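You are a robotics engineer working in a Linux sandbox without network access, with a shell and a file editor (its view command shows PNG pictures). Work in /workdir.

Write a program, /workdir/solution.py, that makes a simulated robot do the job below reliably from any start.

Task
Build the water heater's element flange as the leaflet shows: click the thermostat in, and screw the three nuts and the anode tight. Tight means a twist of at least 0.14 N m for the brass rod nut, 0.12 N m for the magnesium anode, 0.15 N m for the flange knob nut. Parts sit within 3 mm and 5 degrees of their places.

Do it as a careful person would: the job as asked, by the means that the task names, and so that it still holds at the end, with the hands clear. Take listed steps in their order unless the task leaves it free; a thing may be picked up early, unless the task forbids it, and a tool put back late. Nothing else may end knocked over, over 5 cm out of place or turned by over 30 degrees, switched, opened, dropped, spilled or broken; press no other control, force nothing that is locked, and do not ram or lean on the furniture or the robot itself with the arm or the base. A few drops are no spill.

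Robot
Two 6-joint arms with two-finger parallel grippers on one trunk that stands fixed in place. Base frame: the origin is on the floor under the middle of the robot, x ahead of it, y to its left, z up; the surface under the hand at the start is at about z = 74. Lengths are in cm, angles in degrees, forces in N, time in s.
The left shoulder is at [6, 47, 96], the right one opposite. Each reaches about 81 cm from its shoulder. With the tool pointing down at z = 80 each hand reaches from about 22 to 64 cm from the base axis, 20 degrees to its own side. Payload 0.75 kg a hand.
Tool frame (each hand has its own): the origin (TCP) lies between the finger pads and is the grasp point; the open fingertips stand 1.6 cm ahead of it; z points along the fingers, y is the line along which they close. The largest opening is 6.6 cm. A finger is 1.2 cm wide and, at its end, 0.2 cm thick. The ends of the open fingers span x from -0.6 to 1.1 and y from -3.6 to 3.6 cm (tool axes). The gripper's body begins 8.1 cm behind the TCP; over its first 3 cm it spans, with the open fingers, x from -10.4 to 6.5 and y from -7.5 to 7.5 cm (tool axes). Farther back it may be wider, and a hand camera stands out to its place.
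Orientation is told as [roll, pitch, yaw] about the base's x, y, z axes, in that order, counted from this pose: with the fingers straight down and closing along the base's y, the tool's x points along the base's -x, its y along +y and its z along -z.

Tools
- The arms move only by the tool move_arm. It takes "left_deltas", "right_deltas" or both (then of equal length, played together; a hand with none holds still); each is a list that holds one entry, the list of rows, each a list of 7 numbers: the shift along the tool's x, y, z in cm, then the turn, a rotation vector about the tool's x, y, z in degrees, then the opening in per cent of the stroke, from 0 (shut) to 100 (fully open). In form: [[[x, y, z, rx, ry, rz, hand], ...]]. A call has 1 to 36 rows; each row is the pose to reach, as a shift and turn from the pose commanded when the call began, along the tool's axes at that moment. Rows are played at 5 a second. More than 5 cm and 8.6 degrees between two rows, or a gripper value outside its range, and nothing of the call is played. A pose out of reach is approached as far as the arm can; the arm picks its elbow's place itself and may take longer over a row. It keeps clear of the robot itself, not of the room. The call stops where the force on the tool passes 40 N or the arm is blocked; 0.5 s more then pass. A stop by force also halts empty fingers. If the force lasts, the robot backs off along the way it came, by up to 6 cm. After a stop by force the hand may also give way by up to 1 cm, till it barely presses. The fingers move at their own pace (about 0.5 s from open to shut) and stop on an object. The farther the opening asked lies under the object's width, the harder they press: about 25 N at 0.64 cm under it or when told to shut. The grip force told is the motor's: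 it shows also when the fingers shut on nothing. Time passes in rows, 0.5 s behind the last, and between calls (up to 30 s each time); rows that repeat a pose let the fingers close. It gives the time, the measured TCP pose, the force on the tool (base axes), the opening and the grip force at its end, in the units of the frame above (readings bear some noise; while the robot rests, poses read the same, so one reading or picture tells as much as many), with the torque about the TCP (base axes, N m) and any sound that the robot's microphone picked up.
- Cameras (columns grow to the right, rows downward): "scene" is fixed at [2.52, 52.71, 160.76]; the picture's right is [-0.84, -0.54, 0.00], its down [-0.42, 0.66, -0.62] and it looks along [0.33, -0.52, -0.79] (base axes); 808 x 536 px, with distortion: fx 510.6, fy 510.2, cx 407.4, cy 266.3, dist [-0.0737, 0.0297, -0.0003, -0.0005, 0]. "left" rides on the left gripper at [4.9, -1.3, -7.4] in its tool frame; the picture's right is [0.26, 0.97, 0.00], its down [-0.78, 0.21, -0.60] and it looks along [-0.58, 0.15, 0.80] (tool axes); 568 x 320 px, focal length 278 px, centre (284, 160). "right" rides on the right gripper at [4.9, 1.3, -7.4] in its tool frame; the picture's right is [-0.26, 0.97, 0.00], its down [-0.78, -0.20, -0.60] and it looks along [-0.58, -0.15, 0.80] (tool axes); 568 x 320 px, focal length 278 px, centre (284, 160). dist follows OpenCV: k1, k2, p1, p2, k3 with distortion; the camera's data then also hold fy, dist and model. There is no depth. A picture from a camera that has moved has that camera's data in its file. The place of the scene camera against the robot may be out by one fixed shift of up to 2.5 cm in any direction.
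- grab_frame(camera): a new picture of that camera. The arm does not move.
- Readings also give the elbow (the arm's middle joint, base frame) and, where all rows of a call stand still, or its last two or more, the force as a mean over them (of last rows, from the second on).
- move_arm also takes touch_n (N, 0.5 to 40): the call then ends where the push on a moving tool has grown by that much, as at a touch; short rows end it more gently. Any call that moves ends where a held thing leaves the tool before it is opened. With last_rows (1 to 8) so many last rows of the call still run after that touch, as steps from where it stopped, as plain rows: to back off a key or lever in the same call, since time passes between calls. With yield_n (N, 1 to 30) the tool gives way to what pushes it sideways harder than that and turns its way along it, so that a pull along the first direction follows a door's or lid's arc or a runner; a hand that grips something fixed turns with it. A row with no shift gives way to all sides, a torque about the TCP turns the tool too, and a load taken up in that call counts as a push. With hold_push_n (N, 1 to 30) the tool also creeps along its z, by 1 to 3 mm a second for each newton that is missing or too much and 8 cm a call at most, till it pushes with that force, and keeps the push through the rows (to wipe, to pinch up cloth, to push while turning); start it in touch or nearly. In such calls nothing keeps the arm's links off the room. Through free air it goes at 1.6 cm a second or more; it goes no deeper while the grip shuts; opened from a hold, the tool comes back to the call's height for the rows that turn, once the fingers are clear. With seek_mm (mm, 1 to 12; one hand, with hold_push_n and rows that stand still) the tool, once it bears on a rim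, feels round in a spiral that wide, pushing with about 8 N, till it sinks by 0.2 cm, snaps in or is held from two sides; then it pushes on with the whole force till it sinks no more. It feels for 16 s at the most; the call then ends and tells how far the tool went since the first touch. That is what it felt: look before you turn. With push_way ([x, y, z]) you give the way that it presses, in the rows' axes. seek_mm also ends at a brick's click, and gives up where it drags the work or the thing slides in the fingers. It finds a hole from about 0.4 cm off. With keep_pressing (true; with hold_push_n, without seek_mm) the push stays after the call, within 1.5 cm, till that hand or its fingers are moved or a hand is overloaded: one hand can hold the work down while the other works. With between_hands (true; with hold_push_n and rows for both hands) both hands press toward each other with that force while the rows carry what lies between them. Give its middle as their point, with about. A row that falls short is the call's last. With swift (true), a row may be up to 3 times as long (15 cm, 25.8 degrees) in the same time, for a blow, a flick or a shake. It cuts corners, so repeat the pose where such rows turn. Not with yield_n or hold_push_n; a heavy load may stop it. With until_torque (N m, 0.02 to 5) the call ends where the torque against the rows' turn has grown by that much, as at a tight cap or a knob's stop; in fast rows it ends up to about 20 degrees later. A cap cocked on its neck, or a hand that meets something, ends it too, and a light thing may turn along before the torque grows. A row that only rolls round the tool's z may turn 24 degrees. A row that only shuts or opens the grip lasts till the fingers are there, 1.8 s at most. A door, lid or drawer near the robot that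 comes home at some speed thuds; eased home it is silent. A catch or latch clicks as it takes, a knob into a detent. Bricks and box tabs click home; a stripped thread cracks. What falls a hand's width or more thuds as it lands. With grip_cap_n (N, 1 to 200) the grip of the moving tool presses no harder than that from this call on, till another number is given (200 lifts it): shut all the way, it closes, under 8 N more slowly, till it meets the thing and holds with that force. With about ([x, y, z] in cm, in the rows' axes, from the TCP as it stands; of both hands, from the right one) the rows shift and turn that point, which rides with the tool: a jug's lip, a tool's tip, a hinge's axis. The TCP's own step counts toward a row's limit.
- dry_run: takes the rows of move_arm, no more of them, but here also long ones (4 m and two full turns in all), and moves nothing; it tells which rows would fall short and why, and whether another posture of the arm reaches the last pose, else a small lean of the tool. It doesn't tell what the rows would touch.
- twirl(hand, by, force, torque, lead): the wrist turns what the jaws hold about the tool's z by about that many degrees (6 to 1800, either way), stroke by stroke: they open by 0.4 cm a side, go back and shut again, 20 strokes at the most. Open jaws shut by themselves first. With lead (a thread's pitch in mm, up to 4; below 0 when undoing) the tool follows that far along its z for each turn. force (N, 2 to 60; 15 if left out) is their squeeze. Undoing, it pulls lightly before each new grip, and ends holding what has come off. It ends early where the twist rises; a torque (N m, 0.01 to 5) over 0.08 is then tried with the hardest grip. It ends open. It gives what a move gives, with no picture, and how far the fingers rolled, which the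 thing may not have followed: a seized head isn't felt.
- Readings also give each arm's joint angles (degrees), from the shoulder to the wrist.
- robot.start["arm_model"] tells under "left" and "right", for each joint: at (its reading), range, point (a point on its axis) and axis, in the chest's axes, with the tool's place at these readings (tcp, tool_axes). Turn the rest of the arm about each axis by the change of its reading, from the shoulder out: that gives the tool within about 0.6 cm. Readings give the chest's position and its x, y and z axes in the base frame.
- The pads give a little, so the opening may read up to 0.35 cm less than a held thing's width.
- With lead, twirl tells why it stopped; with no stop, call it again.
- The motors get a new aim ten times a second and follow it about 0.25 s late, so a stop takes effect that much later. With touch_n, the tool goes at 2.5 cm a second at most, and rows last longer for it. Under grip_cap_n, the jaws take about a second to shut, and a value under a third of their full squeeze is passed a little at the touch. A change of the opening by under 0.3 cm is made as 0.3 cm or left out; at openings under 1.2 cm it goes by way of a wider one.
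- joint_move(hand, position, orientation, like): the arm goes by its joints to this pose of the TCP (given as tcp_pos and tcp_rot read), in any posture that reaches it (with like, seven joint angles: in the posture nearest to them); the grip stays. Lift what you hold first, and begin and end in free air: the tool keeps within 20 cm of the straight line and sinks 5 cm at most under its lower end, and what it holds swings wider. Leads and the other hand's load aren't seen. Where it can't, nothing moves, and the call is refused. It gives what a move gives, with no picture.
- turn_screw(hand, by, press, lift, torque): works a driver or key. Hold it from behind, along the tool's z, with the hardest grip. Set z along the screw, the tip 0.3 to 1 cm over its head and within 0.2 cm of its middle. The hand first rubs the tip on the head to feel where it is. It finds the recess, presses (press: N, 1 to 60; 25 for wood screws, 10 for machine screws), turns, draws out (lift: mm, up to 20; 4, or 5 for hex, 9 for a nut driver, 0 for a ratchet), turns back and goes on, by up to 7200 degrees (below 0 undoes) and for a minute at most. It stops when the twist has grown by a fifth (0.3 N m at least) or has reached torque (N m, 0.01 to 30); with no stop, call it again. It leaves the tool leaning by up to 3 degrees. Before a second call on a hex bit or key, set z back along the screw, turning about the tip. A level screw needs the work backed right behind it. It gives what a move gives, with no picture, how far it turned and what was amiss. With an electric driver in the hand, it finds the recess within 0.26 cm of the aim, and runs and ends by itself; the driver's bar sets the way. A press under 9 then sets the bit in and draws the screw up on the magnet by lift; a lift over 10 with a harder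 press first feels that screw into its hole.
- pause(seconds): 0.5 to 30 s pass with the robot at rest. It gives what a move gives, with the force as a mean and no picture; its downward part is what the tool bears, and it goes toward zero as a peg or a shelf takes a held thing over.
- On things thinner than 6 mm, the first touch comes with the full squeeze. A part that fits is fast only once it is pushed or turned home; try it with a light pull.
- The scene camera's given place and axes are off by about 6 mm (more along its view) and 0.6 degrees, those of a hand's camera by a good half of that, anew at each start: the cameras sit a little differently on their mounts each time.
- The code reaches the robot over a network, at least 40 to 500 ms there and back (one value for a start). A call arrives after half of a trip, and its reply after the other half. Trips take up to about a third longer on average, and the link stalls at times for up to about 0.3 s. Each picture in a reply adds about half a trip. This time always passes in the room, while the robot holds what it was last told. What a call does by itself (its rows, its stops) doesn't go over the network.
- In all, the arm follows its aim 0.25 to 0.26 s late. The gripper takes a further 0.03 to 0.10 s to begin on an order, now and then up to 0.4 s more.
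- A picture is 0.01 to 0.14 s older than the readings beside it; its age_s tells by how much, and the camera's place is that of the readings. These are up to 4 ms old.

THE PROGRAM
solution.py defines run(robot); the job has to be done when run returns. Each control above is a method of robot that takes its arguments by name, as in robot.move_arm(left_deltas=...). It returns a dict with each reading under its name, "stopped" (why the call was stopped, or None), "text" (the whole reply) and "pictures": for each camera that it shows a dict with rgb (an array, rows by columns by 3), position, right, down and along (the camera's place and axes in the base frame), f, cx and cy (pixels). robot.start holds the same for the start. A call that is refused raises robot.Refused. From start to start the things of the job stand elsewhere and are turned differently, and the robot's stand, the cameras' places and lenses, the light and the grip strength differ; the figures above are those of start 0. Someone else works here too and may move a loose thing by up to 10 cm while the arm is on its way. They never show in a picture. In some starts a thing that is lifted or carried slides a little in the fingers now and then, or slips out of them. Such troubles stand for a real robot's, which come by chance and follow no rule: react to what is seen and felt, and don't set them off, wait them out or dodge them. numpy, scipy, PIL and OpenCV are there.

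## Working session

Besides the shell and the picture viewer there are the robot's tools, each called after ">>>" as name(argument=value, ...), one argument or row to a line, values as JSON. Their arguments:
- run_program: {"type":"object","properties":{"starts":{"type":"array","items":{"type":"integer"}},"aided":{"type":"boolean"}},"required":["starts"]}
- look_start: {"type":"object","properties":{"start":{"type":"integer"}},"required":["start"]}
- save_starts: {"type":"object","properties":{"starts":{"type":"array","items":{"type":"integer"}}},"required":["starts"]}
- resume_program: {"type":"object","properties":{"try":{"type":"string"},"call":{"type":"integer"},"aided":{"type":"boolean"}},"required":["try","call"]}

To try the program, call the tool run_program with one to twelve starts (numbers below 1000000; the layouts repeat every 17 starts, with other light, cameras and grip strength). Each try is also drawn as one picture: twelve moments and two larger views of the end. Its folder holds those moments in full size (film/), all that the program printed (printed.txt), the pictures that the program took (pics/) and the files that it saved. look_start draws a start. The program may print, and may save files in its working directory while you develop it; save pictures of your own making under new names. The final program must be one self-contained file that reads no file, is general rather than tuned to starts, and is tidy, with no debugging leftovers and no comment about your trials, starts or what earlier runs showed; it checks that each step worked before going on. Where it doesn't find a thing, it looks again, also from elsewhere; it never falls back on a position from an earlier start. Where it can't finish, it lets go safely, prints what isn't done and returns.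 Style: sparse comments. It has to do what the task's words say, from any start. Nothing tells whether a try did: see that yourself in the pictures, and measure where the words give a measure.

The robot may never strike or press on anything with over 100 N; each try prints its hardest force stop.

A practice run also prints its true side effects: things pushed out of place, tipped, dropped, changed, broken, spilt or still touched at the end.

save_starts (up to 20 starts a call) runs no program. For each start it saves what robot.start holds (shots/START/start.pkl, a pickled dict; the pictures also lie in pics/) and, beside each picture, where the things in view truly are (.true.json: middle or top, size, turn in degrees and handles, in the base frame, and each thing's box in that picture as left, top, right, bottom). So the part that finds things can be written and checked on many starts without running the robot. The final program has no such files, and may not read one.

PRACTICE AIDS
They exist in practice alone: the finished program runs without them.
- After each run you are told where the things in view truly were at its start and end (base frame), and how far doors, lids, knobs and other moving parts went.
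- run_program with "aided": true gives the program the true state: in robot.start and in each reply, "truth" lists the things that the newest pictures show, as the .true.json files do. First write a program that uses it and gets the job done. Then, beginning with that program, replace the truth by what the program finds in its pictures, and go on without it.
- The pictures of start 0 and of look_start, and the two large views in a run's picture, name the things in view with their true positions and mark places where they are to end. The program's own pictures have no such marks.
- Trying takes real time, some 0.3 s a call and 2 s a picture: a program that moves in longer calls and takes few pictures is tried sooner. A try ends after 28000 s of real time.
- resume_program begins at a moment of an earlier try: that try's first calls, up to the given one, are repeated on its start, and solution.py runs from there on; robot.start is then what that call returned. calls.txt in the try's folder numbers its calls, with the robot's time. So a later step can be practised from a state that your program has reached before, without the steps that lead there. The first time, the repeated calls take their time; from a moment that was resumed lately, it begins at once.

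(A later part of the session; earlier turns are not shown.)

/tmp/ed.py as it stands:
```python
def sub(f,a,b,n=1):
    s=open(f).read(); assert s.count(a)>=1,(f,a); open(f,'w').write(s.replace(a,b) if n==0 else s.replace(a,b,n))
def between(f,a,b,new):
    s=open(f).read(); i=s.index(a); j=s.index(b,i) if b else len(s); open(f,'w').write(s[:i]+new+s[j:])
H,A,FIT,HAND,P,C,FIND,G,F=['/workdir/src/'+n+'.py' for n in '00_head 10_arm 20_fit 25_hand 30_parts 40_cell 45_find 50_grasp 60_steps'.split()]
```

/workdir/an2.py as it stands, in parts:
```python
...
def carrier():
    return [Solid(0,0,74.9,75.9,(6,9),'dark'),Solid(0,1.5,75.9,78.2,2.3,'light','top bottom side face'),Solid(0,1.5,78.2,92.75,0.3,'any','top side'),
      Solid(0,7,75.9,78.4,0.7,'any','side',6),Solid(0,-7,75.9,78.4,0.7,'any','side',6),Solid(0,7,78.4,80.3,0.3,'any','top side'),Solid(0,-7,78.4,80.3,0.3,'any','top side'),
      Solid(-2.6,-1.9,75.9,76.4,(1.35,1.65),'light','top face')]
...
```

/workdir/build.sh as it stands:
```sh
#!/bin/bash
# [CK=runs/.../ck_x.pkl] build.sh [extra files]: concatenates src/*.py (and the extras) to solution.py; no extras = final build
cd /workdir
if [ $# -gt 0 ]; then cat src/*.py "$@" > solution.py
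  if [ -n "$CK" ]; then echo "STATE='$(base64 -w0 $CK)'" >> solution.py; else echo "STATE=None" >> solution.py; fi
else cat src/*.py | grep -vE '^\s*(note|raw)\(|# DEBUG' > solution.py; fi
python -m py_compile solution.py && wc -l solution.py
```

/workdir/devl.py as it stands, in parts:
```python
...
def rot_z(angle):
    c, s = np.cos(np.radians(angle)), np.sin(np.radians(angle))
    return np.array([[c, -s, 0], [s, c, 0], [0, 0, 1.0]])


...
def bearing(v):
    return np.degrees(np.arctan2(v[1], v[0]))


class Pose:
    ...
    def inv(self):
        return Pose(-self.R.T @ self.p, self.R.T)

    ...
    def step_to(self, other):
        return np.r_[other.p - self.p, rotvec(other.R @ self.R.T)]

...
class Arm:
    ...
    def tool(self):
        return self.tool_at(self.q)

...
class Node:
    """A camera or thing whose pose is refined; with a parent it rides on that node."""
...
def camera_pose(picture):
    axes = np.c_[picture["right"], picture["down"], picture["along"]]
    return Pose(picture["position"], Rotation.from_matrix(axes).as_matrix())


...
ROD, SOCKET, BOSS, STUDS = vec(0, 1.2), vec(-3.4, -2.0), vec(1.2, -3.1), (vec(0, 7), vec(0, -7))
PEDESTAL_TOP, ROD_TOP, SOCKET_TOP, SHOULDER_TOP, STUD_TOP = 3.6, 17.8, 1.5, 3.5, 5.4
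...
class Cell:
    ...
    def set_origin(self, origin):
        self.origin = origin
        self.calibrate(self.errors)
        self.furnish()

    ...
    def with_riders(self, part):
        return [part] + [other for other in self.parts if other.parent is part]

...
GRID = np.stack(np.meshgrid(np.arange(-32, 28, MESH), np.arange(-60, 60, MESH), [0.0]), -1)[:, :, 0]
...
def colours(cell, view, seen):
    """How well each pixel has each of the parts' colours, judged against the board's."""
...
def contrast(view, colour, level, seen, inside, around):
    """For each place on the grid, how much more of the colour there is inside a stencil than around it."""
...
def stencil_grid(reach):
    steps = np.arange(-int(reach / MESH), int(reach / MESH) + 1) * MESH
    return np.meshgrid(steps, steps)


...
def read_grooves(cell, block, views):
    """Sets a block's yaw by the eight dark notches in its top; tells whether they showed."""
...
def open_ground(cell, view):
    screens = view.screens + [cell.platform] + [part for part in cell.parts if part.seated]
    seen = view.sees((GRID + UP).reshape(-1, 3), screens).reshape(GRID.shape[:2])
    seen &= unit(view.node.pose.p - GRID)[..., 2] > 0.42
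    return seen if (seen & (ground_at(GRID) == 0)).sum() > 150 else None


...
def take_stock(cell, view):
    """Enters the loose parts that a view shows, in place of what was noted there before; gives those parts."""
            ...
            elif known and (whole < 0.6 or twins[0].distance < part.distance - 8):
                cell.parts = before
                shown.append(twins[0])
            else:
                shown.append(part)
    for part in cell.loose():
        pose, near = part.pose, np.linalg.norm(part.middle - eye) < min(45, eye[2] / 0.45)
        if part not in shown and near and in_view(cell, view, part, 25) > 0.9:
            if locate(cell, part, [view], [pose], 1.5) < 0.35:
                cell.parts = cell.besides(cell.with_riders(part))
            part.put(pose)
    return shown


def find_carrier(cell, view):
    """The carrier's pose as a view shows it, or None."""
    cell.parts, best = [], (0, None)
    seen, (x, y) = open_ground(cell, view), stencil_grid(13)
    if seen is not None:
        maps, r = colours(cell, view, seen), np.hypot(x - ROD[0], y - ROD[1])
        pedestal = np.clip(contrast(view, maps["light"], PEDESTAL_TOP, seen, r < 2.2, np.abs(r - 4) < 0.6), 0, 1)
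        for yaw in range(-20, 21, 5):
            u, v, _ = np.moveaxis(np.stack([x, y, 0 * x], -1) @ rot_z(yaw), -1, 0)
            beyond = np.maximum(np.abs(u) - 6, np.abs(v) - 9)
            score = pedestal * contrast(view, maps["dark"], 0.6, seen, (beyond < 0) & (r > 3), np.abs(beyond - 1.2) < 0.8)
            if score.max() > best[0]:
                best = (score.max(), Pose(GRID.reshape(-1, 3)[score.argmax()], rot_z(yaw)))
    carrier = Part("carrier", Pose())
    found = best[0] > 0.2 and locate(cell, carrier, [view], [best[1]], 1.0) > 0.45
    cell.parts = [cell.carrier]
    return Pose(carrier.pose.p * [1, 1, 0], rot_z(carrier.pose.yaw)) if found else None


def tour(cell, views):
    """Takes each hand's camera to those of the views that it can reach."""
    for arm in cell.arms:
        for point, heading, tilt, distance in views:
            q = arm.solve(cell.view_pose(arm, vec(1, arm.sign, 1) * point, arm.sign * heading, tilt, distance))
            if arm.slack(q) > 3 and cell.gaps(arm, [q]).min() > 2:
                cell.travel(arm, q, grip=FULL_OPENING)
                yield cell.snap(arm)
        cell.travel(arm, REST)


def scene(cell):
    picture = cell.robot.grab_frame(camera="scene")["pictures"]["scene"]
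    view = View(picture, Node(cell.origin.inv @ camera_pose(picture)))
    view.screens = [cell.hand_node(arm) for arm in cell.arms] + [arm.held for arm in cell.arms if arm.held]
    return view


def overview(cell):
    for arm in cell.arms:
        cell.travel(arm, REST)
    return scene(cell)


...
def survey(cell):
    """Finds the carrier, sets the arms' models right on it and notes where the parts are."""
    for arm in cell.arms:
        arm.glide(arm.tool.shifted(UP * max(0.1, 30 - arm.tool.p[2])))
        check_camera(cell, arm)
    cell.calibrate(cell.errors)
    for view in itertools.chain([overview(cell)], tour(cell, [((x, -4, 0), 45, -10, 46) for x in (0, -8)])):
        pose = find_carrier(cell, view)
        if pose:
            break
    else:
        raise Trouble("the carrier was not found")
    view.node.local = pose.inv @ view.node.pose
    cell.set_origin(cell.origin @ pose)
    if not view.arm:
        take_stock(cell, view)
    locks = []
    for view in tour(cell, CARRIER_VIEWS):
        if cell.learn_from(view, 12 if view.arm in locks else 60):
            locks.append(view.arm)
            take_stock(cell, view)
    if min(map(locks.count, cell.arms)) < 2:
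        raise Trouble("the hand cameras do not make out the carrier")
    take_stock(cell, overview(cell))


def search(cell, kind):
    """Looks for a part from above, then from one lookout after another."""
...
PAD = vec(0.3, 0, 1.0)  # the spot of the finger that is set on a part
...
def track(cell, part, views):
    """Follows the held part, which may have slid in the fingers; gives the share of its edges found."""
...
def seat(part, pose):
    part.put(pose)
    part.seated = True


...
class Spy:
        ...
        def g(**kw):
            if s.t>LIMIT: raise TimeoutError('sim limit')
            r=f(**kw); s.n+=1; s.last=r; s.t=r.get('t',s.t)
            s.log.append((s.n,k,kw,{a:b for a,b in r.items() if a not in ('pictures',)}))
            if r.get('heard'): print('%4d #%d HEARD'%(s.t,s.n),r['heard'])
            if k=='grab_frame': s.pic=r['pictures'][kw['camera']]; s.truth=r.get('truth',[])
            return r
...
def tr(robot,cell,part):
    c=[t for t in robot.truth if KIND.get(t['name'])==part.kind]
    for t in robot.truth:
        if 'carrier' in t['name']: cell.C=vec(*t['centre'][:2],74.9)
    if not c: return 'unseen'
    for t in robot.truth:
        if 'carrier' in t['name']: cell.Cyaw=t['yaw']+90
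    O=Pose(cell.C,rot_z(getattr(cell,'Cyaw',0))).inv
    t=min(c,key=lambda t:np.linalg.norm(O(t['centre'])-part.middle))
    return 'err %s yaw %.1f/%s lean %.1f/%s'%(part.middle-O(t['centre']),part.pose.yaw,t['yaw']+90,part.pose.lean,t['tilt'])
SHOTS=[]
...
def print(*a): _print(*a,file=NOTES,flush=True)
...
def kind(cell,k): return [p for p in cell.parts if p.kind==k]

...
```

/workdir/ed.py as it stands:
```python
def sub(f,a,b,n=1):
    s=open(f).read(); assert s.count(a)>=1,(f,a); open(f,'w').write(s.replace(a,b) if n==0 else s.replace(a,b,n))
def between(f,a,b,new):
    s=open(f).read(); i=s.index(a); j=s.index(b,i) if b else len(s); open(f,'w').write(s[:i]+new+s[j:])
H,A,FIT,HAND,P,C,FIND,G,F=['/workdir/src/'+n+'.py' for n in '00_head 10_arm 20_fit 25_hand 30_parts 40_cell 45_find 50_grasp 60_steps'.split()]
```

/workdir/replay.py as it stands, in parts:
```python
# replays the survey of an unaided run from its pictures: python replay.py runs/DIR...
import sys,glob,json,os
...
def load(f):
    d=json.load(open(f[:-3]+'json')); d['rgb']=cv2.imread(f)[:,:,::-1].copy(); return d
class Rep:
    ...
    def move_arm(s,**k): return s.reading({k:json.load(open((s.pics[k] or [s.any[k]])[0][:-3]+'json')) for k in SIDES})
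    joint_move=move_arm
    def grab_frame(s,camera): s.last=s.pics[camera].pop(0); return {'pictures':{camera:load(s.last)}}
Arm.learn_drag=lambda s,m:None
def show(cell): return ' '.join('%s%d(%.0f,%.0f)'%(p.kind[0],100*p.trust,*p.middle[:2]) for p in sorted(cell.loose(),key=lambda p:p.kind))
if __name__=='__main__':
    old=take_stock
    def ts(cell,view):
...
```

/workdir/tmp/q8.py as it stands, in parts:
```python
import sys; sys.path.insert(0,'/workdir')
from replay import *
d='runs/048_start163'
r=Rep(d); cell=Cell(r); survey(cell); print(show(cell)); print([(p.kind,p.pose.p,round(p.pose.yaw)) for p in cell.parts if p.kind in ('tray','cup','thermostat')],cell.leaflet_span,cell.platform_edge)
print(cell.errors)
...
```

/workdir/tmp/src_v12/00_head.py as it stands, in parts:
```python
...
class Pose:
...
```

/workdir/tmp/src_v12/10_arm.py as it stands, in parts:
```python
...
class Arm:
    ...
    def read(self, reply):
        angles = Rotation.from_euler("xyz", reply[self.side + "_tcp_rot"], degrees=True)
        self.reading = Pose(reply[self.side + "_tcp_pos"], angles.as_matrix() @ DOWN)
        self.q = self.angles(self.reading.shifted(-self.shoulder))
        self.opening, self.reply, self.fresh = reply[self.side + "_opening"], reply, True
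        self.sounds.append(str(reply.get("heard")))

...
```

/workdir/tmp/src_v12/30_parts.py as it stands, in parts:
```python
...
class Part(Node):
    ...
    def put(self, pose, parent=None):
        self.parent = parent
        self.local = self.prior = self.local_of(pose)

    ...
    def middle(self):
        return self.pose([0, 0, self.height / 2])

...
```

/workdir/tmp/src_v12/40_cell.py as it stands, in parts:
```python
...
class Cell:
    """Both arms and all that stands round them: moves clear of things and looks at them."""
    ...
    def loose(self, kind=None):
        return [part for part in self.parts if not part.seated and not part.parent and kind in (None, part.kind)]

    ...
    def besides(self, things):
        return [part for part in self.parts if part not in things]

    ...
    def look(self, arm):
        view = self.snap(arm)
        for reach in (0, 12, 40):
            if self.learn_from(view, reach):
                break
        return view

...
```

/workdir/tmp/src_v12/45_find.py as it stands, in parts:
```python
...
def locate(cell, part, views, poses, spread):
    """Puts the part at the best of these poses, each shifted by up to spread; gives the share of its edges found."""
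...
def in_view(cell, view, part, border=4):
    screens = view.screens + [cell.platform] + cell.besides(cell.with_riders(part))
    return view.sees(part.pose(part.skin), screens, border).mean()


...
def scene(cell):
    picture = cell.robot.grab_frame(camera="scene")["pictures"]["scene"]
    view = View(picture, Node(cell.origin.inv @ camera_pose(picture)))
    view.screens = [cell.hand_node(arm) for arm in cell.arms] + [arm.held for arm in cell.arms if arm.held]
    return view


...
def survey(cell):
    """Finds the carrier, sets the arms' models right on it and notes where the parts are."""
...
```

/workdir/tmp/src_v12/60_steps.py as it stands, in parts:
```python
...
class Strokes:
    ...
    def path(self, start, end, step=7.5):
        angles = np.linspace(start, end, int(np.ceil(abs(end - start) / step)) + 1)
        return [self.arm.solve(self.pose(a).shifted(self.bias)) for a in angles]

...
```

```bash
cd /workdir && cat > tmp/q9.py <<'EOF'
import sys; sys.path.insert(0,'/workdir')
from replay import *
d='runs/048_start163'
old=take_stock
def ts(cell,view):
    r=old(cell,view); print(os.path.basename(cell.robot.last),show(cell),'| shown',' '.join('%s(%.0f,%.0f)'%(p.kind[0],*p.middle[:2]) for p in r)); return r
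g['take_stock']=ts
r=Rep(d); cell=Cell(r); survey(cell)
arm=cell.arms[0]
for k in range(3):
    arm.read(r.move_arm()); part=max(cell.loose('thermostat'),key=lambda p:p.trust); part.distance=np.inf
    view=cell.look(arm); shown=ts(cell,view); eye=view.node.pose.p
    for p in cell.loose():
        if p not in shown and in_view(cell,view,p)>0:
            pose=p.pose; print('  ',p.kind,p.middle,'dist %.0f lim %.0f'%(np.linalg.norm(p.middle-eye),eye[2]/0.45),'in_view %.2f %.2f'%(in_view(cell,view,p,25),in_view(cell,view,p)),'locate %.2f'%locate(cell,p,[view],[pose],1.5),p.middle); p.put(pose)
EOF
python tmp/q9.py
```

```text
016_left.png b84(14,-4) b61(-10,-2) f71(4,-21) | shown f(4,-21) b(14,-4) b(-10,-2)
018_left.png b64(14,-4) b75(-10,-2) f68(4,-21) k75(-16,-35) k74(-16,-33) n74(1,20) | shown f(4,-21) b(14,-4) b(-10,-2) k(-16,-35) k(-16,-33) n(1,20)
021_left.png b64(14,-4) b67(-10,-2) f68(4,-21) k75(-16,-35) k74(-16,-33) k68(-17,-2) n87(1,20) | shown f(4,-21) b(-10,-2) k(-17,-2) n(1,20)
023_left.png b67(-10,-2) b81(13,-4) f72(4,-21) k75(-16,-35) k74(-16,-33) k63(-17,-2) n87(1,20) | shown f(4,-21) b(13,-4) b(-10,-2) k(-17,-2) n(1,20)
026_left.png b81(13,-4) b58(-10,-2) f72(4,-21) k75(-16,-35) k74(-16,-33) k75(-17,-2) n87(1,20) | shown b(-10,-2) k(-17,-2)
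028_left.png b81(13,-4) b53(-10,-2) f72(4,-21) k75(-16,-35) k74(-16,-33) k75(-17,-2) n87(1,20) | shown b(-10,-2)
031_left.png b81(13,-4) b53(-10,-2) f72(4,-21) k75(-16,-35) k74(-16,-33) k75(-17,-2) n87(1,20) | shown 
033_left.png b53(-10,-2) b62(14,-4) b77(1,36) f72(4,-21) k75(-16,-35) k74(-16,-33) k75(-17,-2) n87(1,20) | shown b(-10,-2) b(14,-4) b(1,36) k(-17,-2)
037_right.png b53(-10,-2) b77(1,36) b82(13,-4) f72(4,-21) k75(-16,-35) k74(-16,-33) k75(-17,-2) n87(1,20) | shown b(13,-4) b(-10,-2) k(-17,-2) n(1,20)
040_right.png b53(-10,-2) b77(1,36) b82(13,-4) b78(-15,39) b80(-21,32) f72(4,-21) k75(-16,-35) k74(-16,-33) k75(-17,-2) n87(1,20) t79(-9,33) | shown t(-9,33) b(13,-4) b(-10,-2) b(1,36) b(-15,39) b(-21,32) n(1,20)
042_right.png b53(-10,-2) b77(1,36) b82(13,-4) b78(-15,39) b80(-21,32) f76(4,-20) k75(-16,-35) k74(-16,-33) k75(-17,-2) n87(1,20) t79(-9,33) | shown f(4,-20) b(-10,-2) b(13,-4) k(-17,-2) n(1,20)
045_right.png b77(1,36) b82(13,-4) b78(-15,39) b80(-21,32) b70(-10,-2) f76(4,-20) k75(-16,-35) k74(-16,-33) k79(-17,-2) n87(1,20) t79(-9,33) | shown b(-10,-2) k(-17,-2)
047_right.png b77(1,36) b82(13,-4) b78(-15,39) b80(-21,32) b58(-10,-2) f76(4,-20) k75(-16,-35) k74(-16,-33) k79(-17,-2) n87(1,20) t79(-9,33) | shown b(-10,-2)
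050_right.png b77(1,36) b82(13,-4) b78(-15,39) b80(-21,32) b73(-10,-2) f76(4,-20) k75(-16,-35) k74(-16,-33) k79(-17,-2) n87(1,20) t79(-9,33) | shown b(-10,-2)
052_right.png b77(1,36) b78(-15,39) b80(-21,32) b73(-10,-2) b80(13,-4) f76(4,-20) k75(-16,-35) k74(-16,-33) k79(-17,-2) n87(1,20) t79(-9,33) | shown b(13,-4) b(-10,-2) k(-17,-2)
055_scene.png a68(9,-36) a65(-26,29) b78(-15,39) b73(-10,-2) b80(13,-4) b58(-23,30) b71(-2,35) f76(4,-20) g87(-17,-26) k74(-16,-33) k79(-17,-2) k73(-14,-36) n87(1,20) n84(-1,19) t79(-9,33) t56(-12,33) | shown f(4,-20) t(-12,33) g(-17,-26) b(-23,30) b(13,-4) b(-2,35) k(-14,-36) n(-1,19) a(9,-36) a(-26,29)
058_left.png a68(9,-36) a65(-26,29) b73(-10,-2) b80(13,-4) b62(-21,32) b74(1,36) b68(-16,39) f76(4,-20) g87(-17,-26) k74(-16,-33) k79(-17,-2) k73(-14,-36) n87(1,20) n84(-1,19) t56(-12,33) t78(-9,34) | shown t(-9,34) b(-21,32) b(1,36) b(-16,39) n(1,20)
   thermostat [-11.67  32.87   6.25] dist 25 lim 61 in_view 0.96 0.96 locate 0.58 [-9.93 34.01  6.26]
   nut [-0.57 19.23  0.7 ] dist 39 lim 61 in_view 0.94 0.94 locate 0.86 [ 1.09 19.73  0.69]
060_left.png a68(9,-36) a65(-26,29) b73(-10,-2) b80(13,-4) b59(1,36) b72(-21,32) b74(-16,39) f76(4,-20) g87(-17,-26) k74(-16,-33) k79(-17,-2) k73(-14,-36) n87(1,20) n84(-1,19) t56(-12,33) t77(-9,34) | shown t(-9,34) b(1,36) b(-21,32) b(-16,39) n(1,20)
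   thermostat [-11.67  32.87   6.25] dist 25 lim 60 in_view 0.96 0.96 locate 0.58 [-9.93 34.05  6.27]
   nut [-0.57 19.23  0.7 ] dist 39 lim 60 in_view 0.94 0.94 locate 0.86 [ 1.05 19.74  0.69]
063_left.png a68(9,-36) a65(-26,29) b73(-10,-2) b80(13,-4) b75(-21,32) b59(1,36) b74(-16,39) f76(4,-20) g87(-17,-26) k74(-16,-33) k79(-17,-2) k73(-14,-36) n87(1,20) n84(-1,19) t56(-12,33) t79(-9,34) | shown t(-9,34) b(-21,32) b(1,36) b(-16,39) n(1,20)
   thermostat [-11.67  32.87   6.25] dist 25 lim 60 in_view 0.96 0.96 locate 0.61 [-9.85 34.04  6.25]
   nut [-0.57 19.23  0.7 ] dist 39 lim 60 in_view 0.94 0.94 locate 0.86 [ 1.05 19.74  0.69]
```

View /workdir/runs/048_start163/pics/058_left.png

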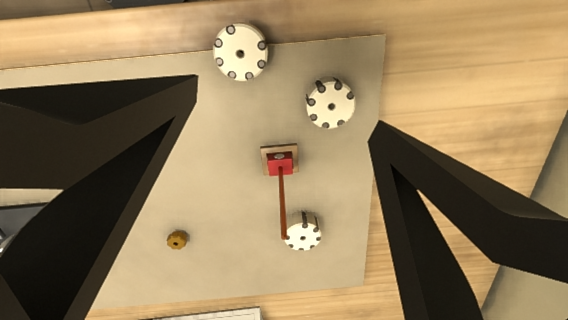

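```bash
cd /workdir && cat > tmp/q10.py <<'EOF'
import sys; sys.path.insert(0,'/workdir')
from replay import *
oldl=locate
def loc(cell,part,views,poses,spread):
    s=oldl(cell,part,views,poses,spread)
    if part.kind=='carrier': print('  carrier',os.path.basename(cell.robot.last),'%.2f'%s,poses[0].p,part.pose.p,round(part.pose.yaw,1))
    return s
g['locate']=loc
for d in sys.argv[1:]:
    r=Rep(d); cell=Cell(r); survey(cell); print(d[-3:],show(cell),flush=True)
    r.pics['scene'].insert(0,r.last); view=scene(cell); c=Part('carrier',Pose()); cell.parts=cell.besides([cell.carrier]); loc(cell,c,[view],[Pose()],3.5)
EOF
(python tmp/q10.py runs/048_start{163,155,156,157,158,159} > tmp/d1.txt 2>&1 & python tmp/q10.py runs/048_start{160,161,162,164,165,166} > tmp/d2.txt 2>&1; wait); cat tmp/d1.txt tmp/d2.txt
```

```text
  carrier 011_scene.png 0.19 [27.6 -5.2  0. ] [27.72 -5.15  0.01] 2.5
  carrier 013_left.png 0.75 [0.8 3.2 0. ] [ 1.07  2.92 -0.02] -3.2
163 a68(9,-36) a65(-26,29) b78(-15,39) b73(-10,-2) b80(13,-4) b58(-23,30) b71(-2,35) f76(4,-20) g87(-17,-26) k74(-16,-33) k79(-17,-2) k73(-14,-36) n87(1,20) n84(-1,19) t79(-9,33) t56(-12,33)
  carrier 055_scene.png 0.86 [0. 0. 0.] [-0.62 -0.55  0.02] 3.5
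  carrier 011_scene.png 0.89 [-3.6  3.6  0. ] [-3.57  3.44  0.02] 0.4
155 a75(7,-36) b70(-6,17) b74(-10,26) b76(-16,35) b81(-7,40) b57(-13,-3) f74(3,-21) g87(-5,-46) k68(-20,-30) k74(-20,7) n86(11,33) t69(-9,35)
  carrier 052_scene.png 0.89 [0. 0. 0.] [ 0.03  0.   -0.  ] -0.0
  carrier 011_scene.png 0.89 [7.2 4.  0. ] [7.43 3.87 0.02] -0.9
156 a76(7,-37) b54(10,28) b51(-17,13) b47(-11,25) b81(-16,34) b72(-23,22) f68(2,-22) g86(1,-47) k67(12,-36) k73(-9,-2) n87(-13,4) t76(-9,34)
  carrier 051_scene.png 0.88 [0. 0. 0.] [-0.05 -0.02  0.04] -0.2
  carrier 010_scene.png 0.87 [ 4.4 -2.   0. ] [ 4.6  -2.14  0.02] -0.2
157 a74(7,-36) b78(-5,42) b57(4,26) b73(3,36) b79(-21,31) b54(-16,-6) f68(-4,-21) g89(-8,-40) k58(-13,1) k79(-16,-19) n84(7,18) t78(-9,34)
  carrier 048_scene.png 0.87 [0. 0. 0.] [ 0.01 -0.    0.01] -0.1
  carrier 011_scene.png 0.19 [ 27.6 -11.6   0. ] [ 27.69 -11.02  -0.02] -1.6
  carrier 013_left.png 0.86 [-0.   2.8  0. ] [ 0.07  2.74 -0.12] -3.2
158 a74(10,-36) b63(-19,8) b65(-9,26) b51(25,7) b73(12,2) b75(2,33) b61(-5,40) f75(4,-22) g82(-5,-42) k77(-14,1) k66(-18,-9) t67(-9,35) t58(-9,33)
  carrier 057_scene.png 0.83 [0. 0. 0.] [ 0.47 -0.13  0.02] 3.6
  carrier 010_scene.png 0.86 [-4.   2.8  0. ] [-3.68  2.83  0.03] -0.6
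159 a72(7,-36) b63(-4,35) b72(5,32) b80(-18,37) b54(28,-9) b57(-11,5) b74(-19,20) f71(2,-22) g85(-4,-39) k59(-24,-5) k82(-14,-7) n86(-4,29) t78(-9,34)
  carrier 051_scene.png 0.85 [0. 0. 0.] [0.01 0.03 0.02] 0.1
  carrier 010_scene.png 0.81 [-0.   0.4  0. ] [0.35 0.63 0.02] 0.0
160 a64(7,-36) b62(7,29) b48(-1,28) b77(-17,25) b47(-19,1) b55(-12,7) f65(2,-22) g88(-3,-45) k77(-16,-35) k61(-17,-37) k69(11,-9) n87(11,22) t76(-9,34)
  carrier 052_scene.png 0.79 [0. 0. 0.] [0.01 0.01 0.  ] -0.0
  carrier 011_scene.png 0.90 [-1.2 -1.6  0. ] [-0.83 -1.27  0.  ] -0.3
161 a80(7,-36) b72(-10,14) b62(3,34) b65(-5,40) b81(-19,36) b66(-16,-7) f58(2,-22) g88(-15,-35) k69(-2,17) k69(18,-25) n77(-12,7) t79(-9,34)
  carrier 054_scene.png 0.89 [0. 0. 0.] [-0.02 -0.02  0.03] 0.1
  carrier 010_scene.png 0.87 [-4.8  2.   0. ] [-4.57  2.15  0.05] -0.6
162 a77(7,-36) b66(13,6) b79(2,29) b83(-6,39) b55(-10,19) b64(-13,-3) f73(0,-24) g88(-17,-35) k69(11,-3) k78(-16,11) n85(8,34) t77(-9,34)
  carrier 050_scene.png 0.83 [0. 0. 0.] [0.06 0.03 0.02] -0.0
  carrier 010_scene.png 0.84 [ 6.  -0.4  0. ] [ 5.98 -0.45  0.03] 0.2
164 b47(26,22) b67(2,17) b61(3,37) b50(25,16) b81(-16,36) b49(16,-16) b50(-16,6) b73(12,9) f65(5,-22) g89(-16,-30) k78(2,-44) k66(3,-47) k70(-20,-10) n50(-23,22) t74(-9,34)
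  carrier 049_scene.png 0.85 [0. 0. 0.] [-0.01  0.02  0.05] 0.0
  carrier 011_scene.png 0.85 [0.8 2.  0. ] [0.95 1.73 0.04] -1.2
165 a69(7,-36) b50(8,25) b76(-2,21) b59(-11,23) b57(-17,-2) b81(-5,43) f56(2,-22) g89(-17,-31) k74(7,-44) k68(-12,-43) n87(-16,33) t68(-9,34)
  carrier 053_scene.png 0.86 [0. 0. 0.] [ 0.03 -0.03  0.  ] -0.1
  carrier 011_scene.png 0.92 [-4.8  4.8  0. ] [-4.67  4.51  0.05] 0.2
166 a79(7,-36) b65(4,19) b56(-6,25) b47(-20,-1) b68(-11,3) f65(6,-22) g91(-6,-44) k71(6,-41) k76(-7,16) n84(-5,37) t77(-9,34)
  carrier 052_scene.png 0.92 [0. 0. 0.] [ 0.01 -0.01  0.04] -0.0
```

```bash
cd /workdir && grep -n joint_move runs/048_start166/calls.txt | head -20; python - <<'EOF'
import re
L=[l.split() for l in open('/workdir/runs/048_start166/calls.txt')]
print(' '.join('%s:%s%s'%(l[0],l[3][0],'') for l in L[90:420]))
EOF
ls runs/048_start166/pics/*.png | sed 's/.*\///; s/.png//' | sed -n 20,190p | tr '\n' ' '
```

```text
1:1 0.8 s joint_move
5:5 6.6 s joint_move
137:137 270.6 s joint_move
144:144 285.5 s joint_move
146:146 291.5 s joint_move
467:467 902.5 s joint_move
473:473 912.7 s joint_move
675:675 1334.4 s joint_move
745:745 1493.6 s joint_move
754:754 1504.5 s joint_move
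875:875 1791.4 s joint_move
91:m 92:g 93:g 94:m 95:m 96:m 97:m 98:m 99:m 100:m 101:g 102:m 103:m 104:g 105:m 106:m 107:m 108:m 109:g 110:m 111:m 112:g 113:g 114:m 115:m 116:m 117:m 118:g 119:g 120:m 121:m 122:m 123:g 124:g 125:m 126:g 127:g 128:m 129:m 130:m 131:m 132:g 133:m 134:m 135:m 136:m 137:j 138:m 139:g 140:m 141:m 142:m 143:m 144:j 145:m 146:j 147:m 148:m 149:g 150:g 151:m 152:m 153:m 154:m 155:g 156:m 157:g 158:m 159:g 160:m 161:g 162:m 163:m 164:g 165:m 166:m 167:m 168:m 169:g 170:m 171:m 172:g 173:g 174:m 175:m 176:m 177:m 178:g 179:g 180:m 181:m 182:g 183:g 184:m 185:g 186:g 187:m 188:m 189:m 190:m 191:g 192:g 193:m 194:m 195:g 196:m 197:m 198:g 199:m 200:m 201:m 202:m 203:g 204:m 205:m 206:g 207:g 208:m 209:m 210:m 211:g 212:g 213:m 214:g 215:g 216:m 217:m 218:m 219:m 220:g 221:g 222:m 223:g 224:m 225:g 226:m 227:m 228:g 229:m 230:m 231:m 232:m 233:g 234:m 235:m 236:m 237:m 238:g 239:g 240:m 241:m 242:g 243:g 244:m 245:m 246:m 247:m 248:g 249:g 250:m 251:m 252:m 253:m 254:g 255:g 256:m 257:g 258:g 259:m 260:g 261:g 262:m 263:m 264:m 265:m 266:g 267:g 268:m 269:m 270:g 271:g 272:m 273:g 274:g 275:m 276:g 277:g 278:m 279:m 280:m 281:m 282:g 283:g 284:m 285:g 286:g 287:m 288:g 289:g 290:m 291:g 292:g 293:m 294:m 295:m 296:m 297:g 298:g 299:m 300:g 301:g 302:m 303:m 304:m 305:m 306:g 307:g 308:m 309:g 310:m 311:m 312:m 313:g 314:m 315:m 316:m 317:m 318:g 319:m 320:m 321:m 322:m 323:g 324:g 325:m 326:m 327:g 328:g 329:m 330:m 331:m 332:g 333:g 334:m 335:g 336:g 337:m 338:m 339:m 340:m 341:g 342:g 343:m 344:m 345:g 346:m 347:g 348:m 349:m 350:g 351:m 352:m 353:m 354:m 355:g 356:m 357:m 358:m 359:g 360:g 361:m 362:m 363:g 364:g 365:m 366:m 367:g 368:g 369:m 370:g 371:g 372:m 373:m 374:m 375:m 376:g 377:g 378:m 379:m 380:g 381:m 382:m 383:g 384:m 385:m 386:m 387:m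 388:g 389:m 390:m 391:g 392:g 393:m 394:m 395:m 396:g 397:g 398:m 399:m 400:g 401:g 402:m 403:m 404:m 405:m 406:m 407:m 408:m 409:m 410:g 411:g 412:m 413:m 414:g 415:g 416:m 417:m 418:m 419:g 420:g
049_right 052_scene 055_left 059_left 065_left 069_left 079_left 083_left 089_left 094_left 095_right 100_left 101_right 106_left 107_right 111_left 113_right 116_left 117_right 126_left 130_left 135_left 139_left 140_right 146_left 147_right 151_left 152_right 155_left 156_right 162_left 170_left 181_left 182_right 188_left 190_left 192_left 195_left 198_left 203_left 207_left 208_right 213_left 214_right 218_left 219_right 221_left 222_right 227_left 228_right 232_left 235_left 240_left 244_left 245_right 249_left 250_right 252_left 253_right 258_left 259_right 262_right 264_right 267_right 272_right 278_left 279_right 282_left 283_right 288_left 289_right 295_left 296_right 298_left 299_right 301_left 302_right 307_left 308_right 311_left 312_right 315_left 316_right 318_left 319_right 324_left 325_right 327_left 328_right 330_left 331_right 333_left 334_right 340_left 341_right 343_left 344_right 349_left 350_right 352_left 357_left 362_left 367_left 368_right 371_left 372_right 377_left 378_right 380_left 381_right 386_left 387_right 390_left 392_left 396_left 401_left 405_left 406_right 409_left 410_right 414_left 415_right 417_left 418_right 423_left 424_right 427_left 430_left 435_left 439_left 440_right 444_left 445_right 448_left 449_right 458_left 459_right 462_left 463_right 468_left 469_right 473_left 474_right 491_left 492_right 507_left 508_right 531_left 532_right 536_right 538_right 541_right 546_right 548_right 555_right 557_right 560_right 565_right 569_left 570_right 575_left 576_right 579_left 580_right 585_left 586_right 589_left 590_right 592_left 593_right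 595_left 
```

```bash
cd /workdir && python - <<'EOF'
import cv2,numpy as np,json
d='runs/048_start166/pics/'
names='126_left 130_left 135_left 139_left 140_right 146_left 147_right 151_left 152_right 155_left 156_right 162_left'.split()
ims=[]
for n in names:
    im=cv2.imread(d+n+'.png')[::-1,::-1].copy(); cv2.putText(im,n,(10,24),0,0.8,(0,255,255),2); ims.append(im)
    j=json.load(open(d+n+'.json')); print(n,np.round(j['position'],1),np.round(j['along'],2))
cv2.imwrite('tmp/m166.png',np.vstack([np.hstack(ims[i:i+3]) for i in range(0,12,3)]))
EOF
sed -n 116,160p runs/048_start166/calls.txt | tr '\n' ';'
```

```text
126_left [24.  14.1 91.5] [ 0.37 -0.31 -0.88]
130_left [37.5 15.6 82.3] [-0.43 -0.87 -0.23]
135_left [36.5 13.4 81.8] [-0.44 -0.87 -0.23]
139_left [45.2 12.5 99.9] [-0.21 -0.95 -0.24]
140_right [24.4  9.1 93.3] [ 0.96 -0.28 -0.06]
146_left [ 45.3  12.4 100.3] [-0.21 -0.95 -0.23]
147_right [24.9  8.9 99. ] [ 0.9  -0.25 -0.34]
151_left [45.9 13.7 94.5] [-0.21 -0.95  0.23]
152_right [24.9  8.9 99. ] [ 0.9  -0.26 -0.34]
155_left [46.  13.7 94. ] [-0.2  -0.95  0.26]
156_right [24.9  8.9 99. ] [ 0.9  -0.26 -0.34]
162_left [36.1 13.5 82.1] [-0.44 -0.87 -0.22]
116 230.4 s move_arm;117 232.0 s move_arm;118 232.2 s grab_frame;119 232.6 s grab_frame;120 236.9 s move_arm;121 239.0 s move_arm;122 241.1 s move_arm;123 241.3 s grab_frame;124 241.8 s grab_frame;125 244.5 s move_arm;126 244.7 s grab_frame;127 245.1 s grab_frame;128 247.1 s move_arm;129 248.6 s move_arm;130 255.1 s move_arm;131 260.1 s move_arm;132 260.3 s grab_frame;133 265.3 s move_arm;134 267.1 s move_arm;135 268.2 s move_arm;136 269.6 s move_arm;137 270.6 s joint_move;138 274.9 s move_arm;139 275.2 s grab_frame;140 280.2 s move_arm;141 282.0 s move_arm;142 283.1 s move_arm;143 284.4 s move_arm;144 285.5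 s joint_move;145 290.3 s move_arm;146 291.5 s joint_move;147 297.0 s move_arm;148 302.9 s move_arm;149 303.1 s grab_frame;150 303.5 s grab_frame;151 305.5 s move_arm;152 312.8 s move_arm;153 316.5 s move_arm;154 318.2 s move_arm;155 318.4 s grab_frame;156 322.9 s move_arm;157 323.1 s grab_frame;158 328.4 s move_arm;159 328.6 s grab_frame;160 332.0 s move_arm;
```

View /workdir/tmp/m166.png

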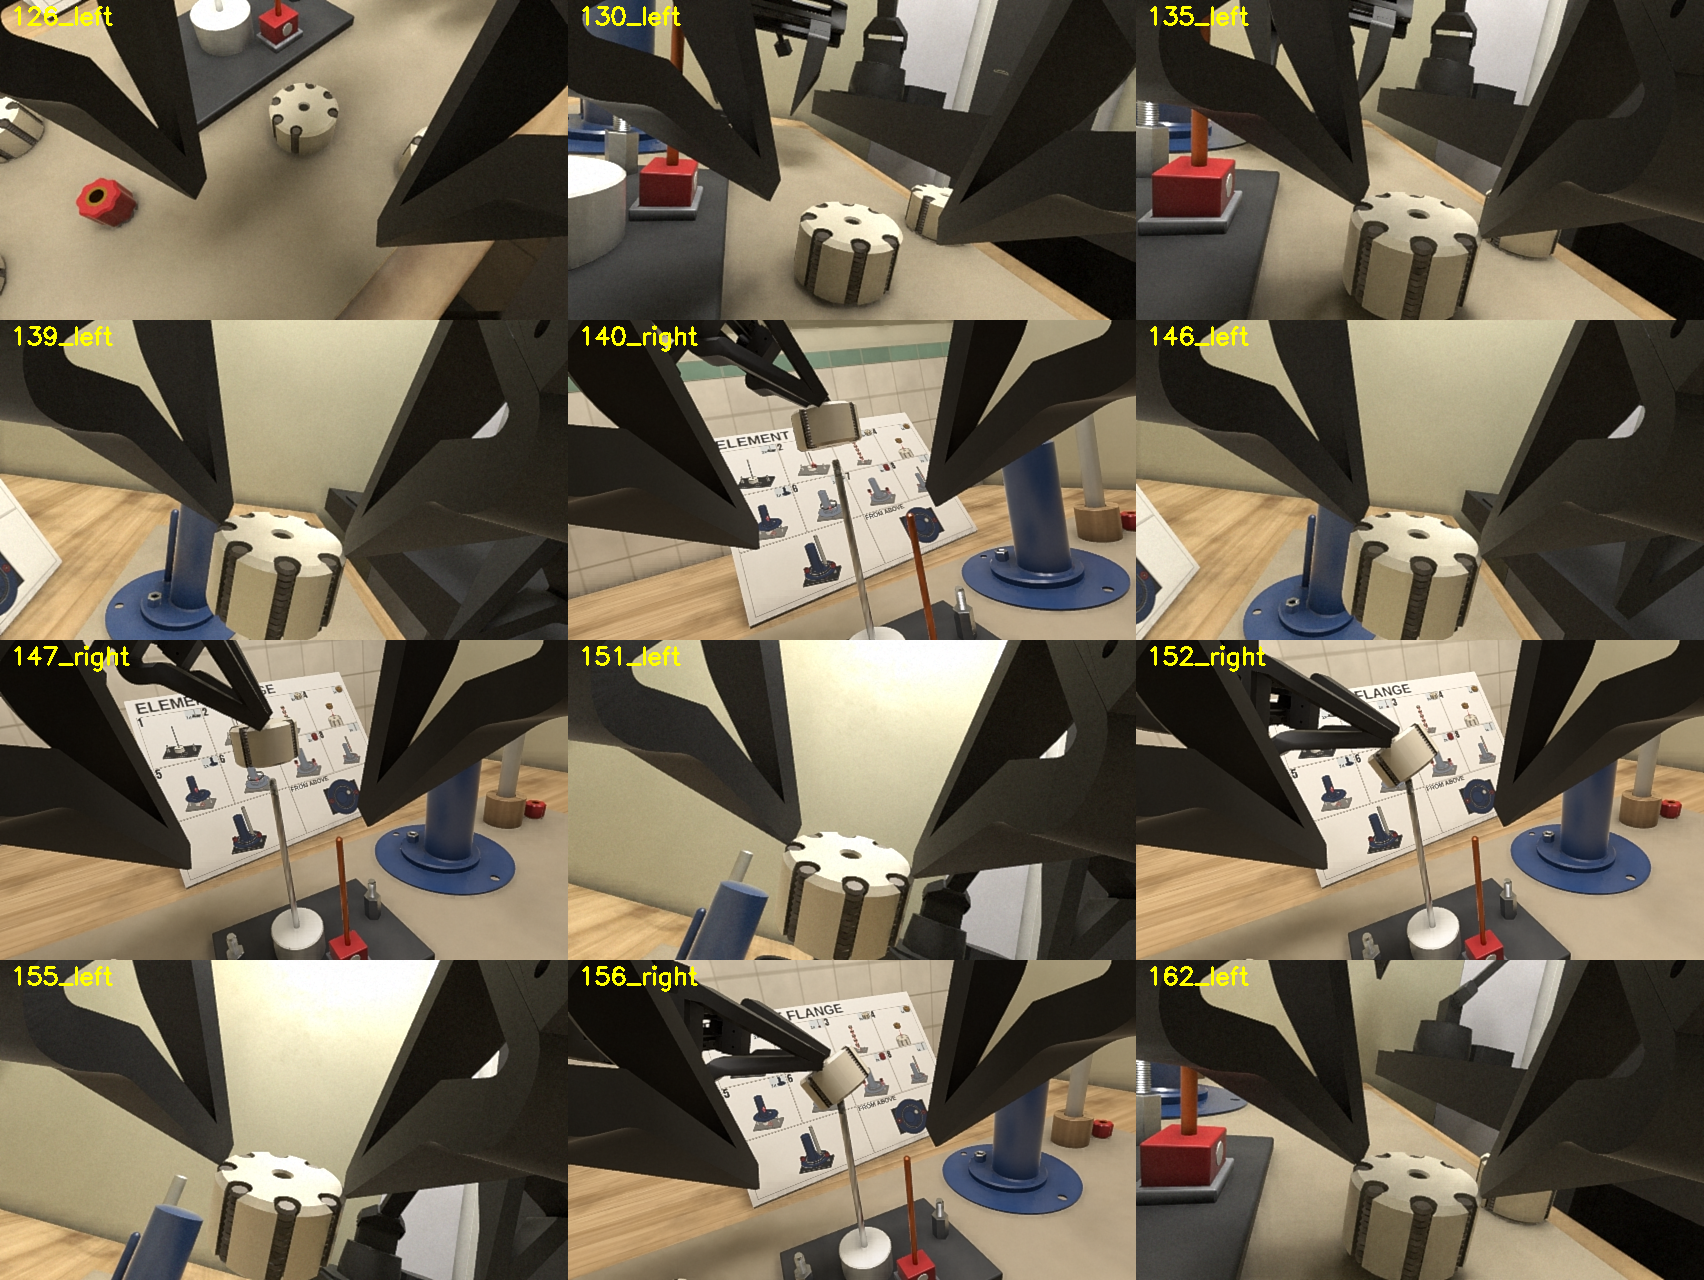

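```bash
cd /workdir && cat > tmp/e22.py <<'EOF'
import sys; sys.path.insert(0,'/workdir')
from ed import *
sub(FIND,'''            if locate(cell, part, [view], [pose], 1.5) < 0.35:
''','''            if locate(cell, part, [view], [pose], 1.5) < 0.35 or any(map(part.clashes, shown)):
''')
between(FIND,"def find_carrier(cell, view):","def tour(cell, views):",'''def fit_carrier(cell, view, pose, spread):
    """The carrier's pose near a guess as a view shows it, or None."""
    carrier, parts, cell.parts = Part("carrier", Pose()), cell.parts, []
    share = locate(cell, carrier, [view], [pose], spread)
    cell.parts = parts
    return Pose(carrier.pose.p * [1, 1, 0], rot_z(carrier.pose.yaw)) if share > 0.45 else None


def find_carrier(cell, view):
    """Tries the places where a light disc stands on a dark plate; the leaflet has some, too."""
    cell.parts, scores, yaws = [], [], range(-20, 21, 5)
    seen, (x, y) = open_ground(cell, view), stencil_grid(13)
    if seen is not None:
        maps, r = colours(cell, view, seen), np.hypot(x - ROD[0], y - ROD[1])
        pedestal = np.clip(contrast(view, maps["light"], PEDESTAL_TOP, seen, r < 2.2, np.abs(r - 4) < 0.6), 0, 1)
        for yaw in yaws:
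            u, v, _ = np.moveaxis(np.stack([x, y, 0 * x], -1) @ rot_z(yaw), -1, 0)
            beyond = np.maximum(np.abs(u) - 6, np.abs(v) - 9)
            plate = contrast(view, maps["dark"], 0.6, seen, (beyond < 0) & (r > 3), np.abs(beyond - 1.2) < 0.8)
            scores.append((pedestal * plate).ravel())
    cell.parts, scores, places = [cell.carrier], np.array(scores), GRID.reshape(-1, 3)
    while scores.max(initial=0) > 0.2:
        i, j = np.unravel_index(scores.argmax(), scores.shape)
        pose = fit_carrier(cell, view, Pose(places[j], rot_z(yaws[i])), 1.0)
        if pose:
            return pose
        scores[:, np.linalg.norm(places - places[j], axis=1) < 4] = 0


''')
sub(FIND,"Node(cell.origin.inv @ camera_pose(picture))","Node(cell.scene_origin.inv @ camera_pose(picture))")
sub(C,"        self.origin = origin\n","        self.origin = self.scene_origin = origin\n")
sub(FIND,'''    take_stock(cell, overview(cell))


def search''','''    cell.scene_origin = cell.origin @ (fit_carrier(cell, overview(cell), Pose(), 3.5) or Pose())
    take_stock(cell, scene(cell))
    # The tall parts have to be known before the hands go low.
    for kind in ("flange", "anode", "thermostat"):
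        if not cell.loose(kind):
            with contextlib.suppress(Trouble):
                search(cell, kind)


def search''')
EOF
python tmp/e22.py && ./build.sh x_tools.py x_full.py && cp solution.py devl.py && cp tmp/final_v4.py solution.py && python - <<'EOF'
from ed import *
sub('replay.py',"s.last=s.pics[camera].pop(0);","s.last=s.pics[camera].pop(0) if len(s.pics[camera])>(camera=='scene') else s.pics[camera][0];")
EOF
cat > tmp/q11.py <<'EOF'
import sys; sys.path.insert(0,'/workdir')
from replay import *
d='runs/048_start166'; r=Rep(d); r.pics['scene']=r.pics['scene'][:2]; cell=Cell(r); survey(cell)
t=cell.loose('thermostat')[0]
for h in cell.with_riders(t)[1:]: seat(h,h.pose)
seat(t,Pose([*SOCKET,1.0]))
def look(f,opening):
    side=f.split('_')[-1]; r.pics[side]=[d+'/pics/'+f+'.png']*3; arm=cell.arms[side=='right']; arm.read(r.move_arm()); arm.opening=opening
    v=cell.look(arm); print('  look',f,v.score[0],'%.2f'%v.score[1],v.score[2]); return v
for f in '094_left 095_right 100_left 101_right 106_left 107_right 111_left 113_right 116_left 117_right'.split(): look(f,6.59)
arm=cell.arms[0]; v=look('126_left',6.59); take_stock(cell,v)
part=min(cell.loose('block'),key=lambda p:np.linalg.norm(p.middle-[-11,3,0])); read_grooves(cell,part,[v]); print(part.pose.p,part.pose.yaw)
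v=look('130_left',6.1); print('sight',locate(cell,part,[v],[part.pose],0.8),part.pose.p,part.pose.lean)
pose=part.pose; v=look('135_left',4.5); print('tool',arm.tool(PAD),bearing(arm.tool.R[:,2]),np.degrees(np.arccos(-arm.tool.R[2,2])))
part.put(Pose(arm.tool(PAD)-[0,0,2.0],pose.R),arm); arm.held=part
def T(views):
    before=part.pose; s=track(cell,part,views); print('track %.2f'%s,'lean %.1f'%part.pose.lean,before.step_to(part.pose),'pad',part.pose.inv(arm.tool(PAD)))
T([v])
for a,b in (('139_left','140_right'),('146_left','147_right'),('151_left','152_right')):
    r.pics['right']=[d+'/pics/'+b+'.png']*3; cell.arms[1].read(r.move_arm())
    T([look(a,4.5),look(b,6.59)])
EOF
(python tmp/q11.py > tmp/d1.txt 2>&1 & sed -i "s/r=Rep(d); cell/r=Rep(d); r.pics['scene']=r.pics['scene'][:2]; cell/; \$d" tmp/q10.py; python tmp/q10.py runs/048_start{163,158,155} > tmp/d2.txt 2>&1; wait); cat tmp/d1.txt tmp/d2.txt
```

```text
2310 solution.py
  look 094_left 214.3141231923364 0.61 [ 0.06 -0.06 -0.07 -0.06  0.   -0.  ]
  look 095_right 185.96809104806744 0.81 [ 0.04  0.   -0.   -0.1   0.05  0.03]
  look 100_left 258.00062831968535 0.69 [ 0.01 -0.03 -0.05 -0.08  0.07  0.01]
  look 101_right 182.23578806221485 0.85 [ 0.03  0.01 -0.01 -0.08  0.05 -0.  ]
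  look 106_left 255.10078496101778 0.69 [ 0.01 -0.02 -0.02 -0.07  0.1   0.01]
  look 107_right 183.42931732535362 0.85 [ 0.02  0.   -0.01 -0.06  0.04  0.  ]
  look 111_left 253.0741174314171 0.69 [-0.    0.   -0.01 -0.05  0.04  0.03]
  look 113_right 180.01137101650238 0.83 [ 0.01 -0.   -0.01 -0.08  0.04  0.01]
  look 116_left 267.6090514526877 0.73 [-0.01 -0.01 -0.03 -0.05  0.07  0.01]
  look 117_right 156.1480648368597 0.78 [ 0.01 -0.   -0.01 -0.05  0.03 -0.  ]
  look 126_left 134.4408756531775 0.91 [-0.01 -0.01  0.   -0.03  0.01 -0.05]
[-11.17   2.85  -0.06] -13.701208474196322
  look 130_left 174.9788420200348 0.92 [-0.02 -0.1  -0.04 -0.02  0.02 -0.14]
sight 0.5569799152913493 [-11.09   2.92  -0.07] 0.09639994179171466
  look 135_left 150.60587740689516 0.96 [ 0.01  0.    0.    0.04  0.01 -0.06]
tool [-10.88   2.73   3.98] -124.23642068910752 42.01194298009334
track 0.36 lean 18.1 [  0.73   0.9   -0.44  12.23 -13.37  16.72] pad [-0.23 -0.25  2.67]
  look 139_left 3.9906277135014534 0.44 [ 0.03 -0.   -0.01 -0.01 -0.02  0.04]
  look 140_right 140.30720791220665 0.86 [-0.01  0.   -0.02  0.06 -0.04  0.05]
track 0.51 lean 0.9 [ -0.57  -0.94  -0.8  -14.27  10.61 -21.27] pad [ 0.09 -0.06  3.23]
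  look 146_left 0.0 0.00 [0. 0. 0. 0. 0. 0.]
  look 147_right 214.32351497281343 0.85 [-0.01  0.   -0.01  0.05 -0.08  0.03]
track 0.68 lean 0.8 [-0.   -0.   -0.    0.03  0.17  0.04] pad [ 0.09 -0.06  3.23]
  look 151_left 0.0 0.00 [0. 0. 0. 0. 0. 0.]
  look 152_right 218.71456998586655 0.86 [-0.01  0.   -0.01  0.03 -0.05  0.03]
track 0.66 lean 27.3 [-0.01 -0.02 -0.   -0.02 -0.12 -0.15] pad [ 0.09 -0.04  3.25]
  carrier 011_scene.png 0.19 [27.6 -5.2  0. ] [27.72 -5.15  0.01] 2.5
  carrier 013_left.png 0.75 [0.8 3.2 0. ] [ 1.07  2.92 -0.02] -3.2
  carrier 055_scene.png 0.86 [0. 0. 0.] [-0.62 -0.55  0.02] 3.5
163 a69(7,-36) a73(-24,31) b77(1,36) b78(-15,39) b80(-21,32) b73(-10,-2) b80(13,-4) f76(4,-20) g86(-18,-25) k75(-16,-35) k74(-16,-33) k79(-17,-2) n87(1,20) t79(-9,33)
  carrier 011_scene.png 0.19 [ 27.6 -11.6   0. ] [ 27.69 -11.02  -0.02] -1.6
  carrier 013_left.png 0.86 [-0.   2.8  0. ] [ 0.07  2.74 -0.12] -3.2
  carrier 057_scene.png 0.83 [0. 0. 0.] [ 0.47 -0.13  0.02] 3.6
158 a76(7,-37) b63(-19,8) b65(-9,26) b68(3,32) b77(-3,39) b51(25,7) b73(12,2) f73(2,-22) g88(-8,-40) k77(-14,1) k71(-19,-7) t67(-9,35) t58(-9,33)
  carrier 011_scene.png 0.89 [-3.6  3.6  0. ] [-3.57  3.44  0.02] 0.4
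  carrier 052_scene.png 0.89 [0. 0. 0.] [ 0.03  0.   -0.  ] -0.0
155 a75(7,-36) b70(-6,17) b74(-10,26) b76(-16,35) b81(-7,40) b57(-13,-3) f74(3,-21) g87(-5,-46) k68(-20,-30) k74(-20,7) n86(11,33) t69(-9,35)
```

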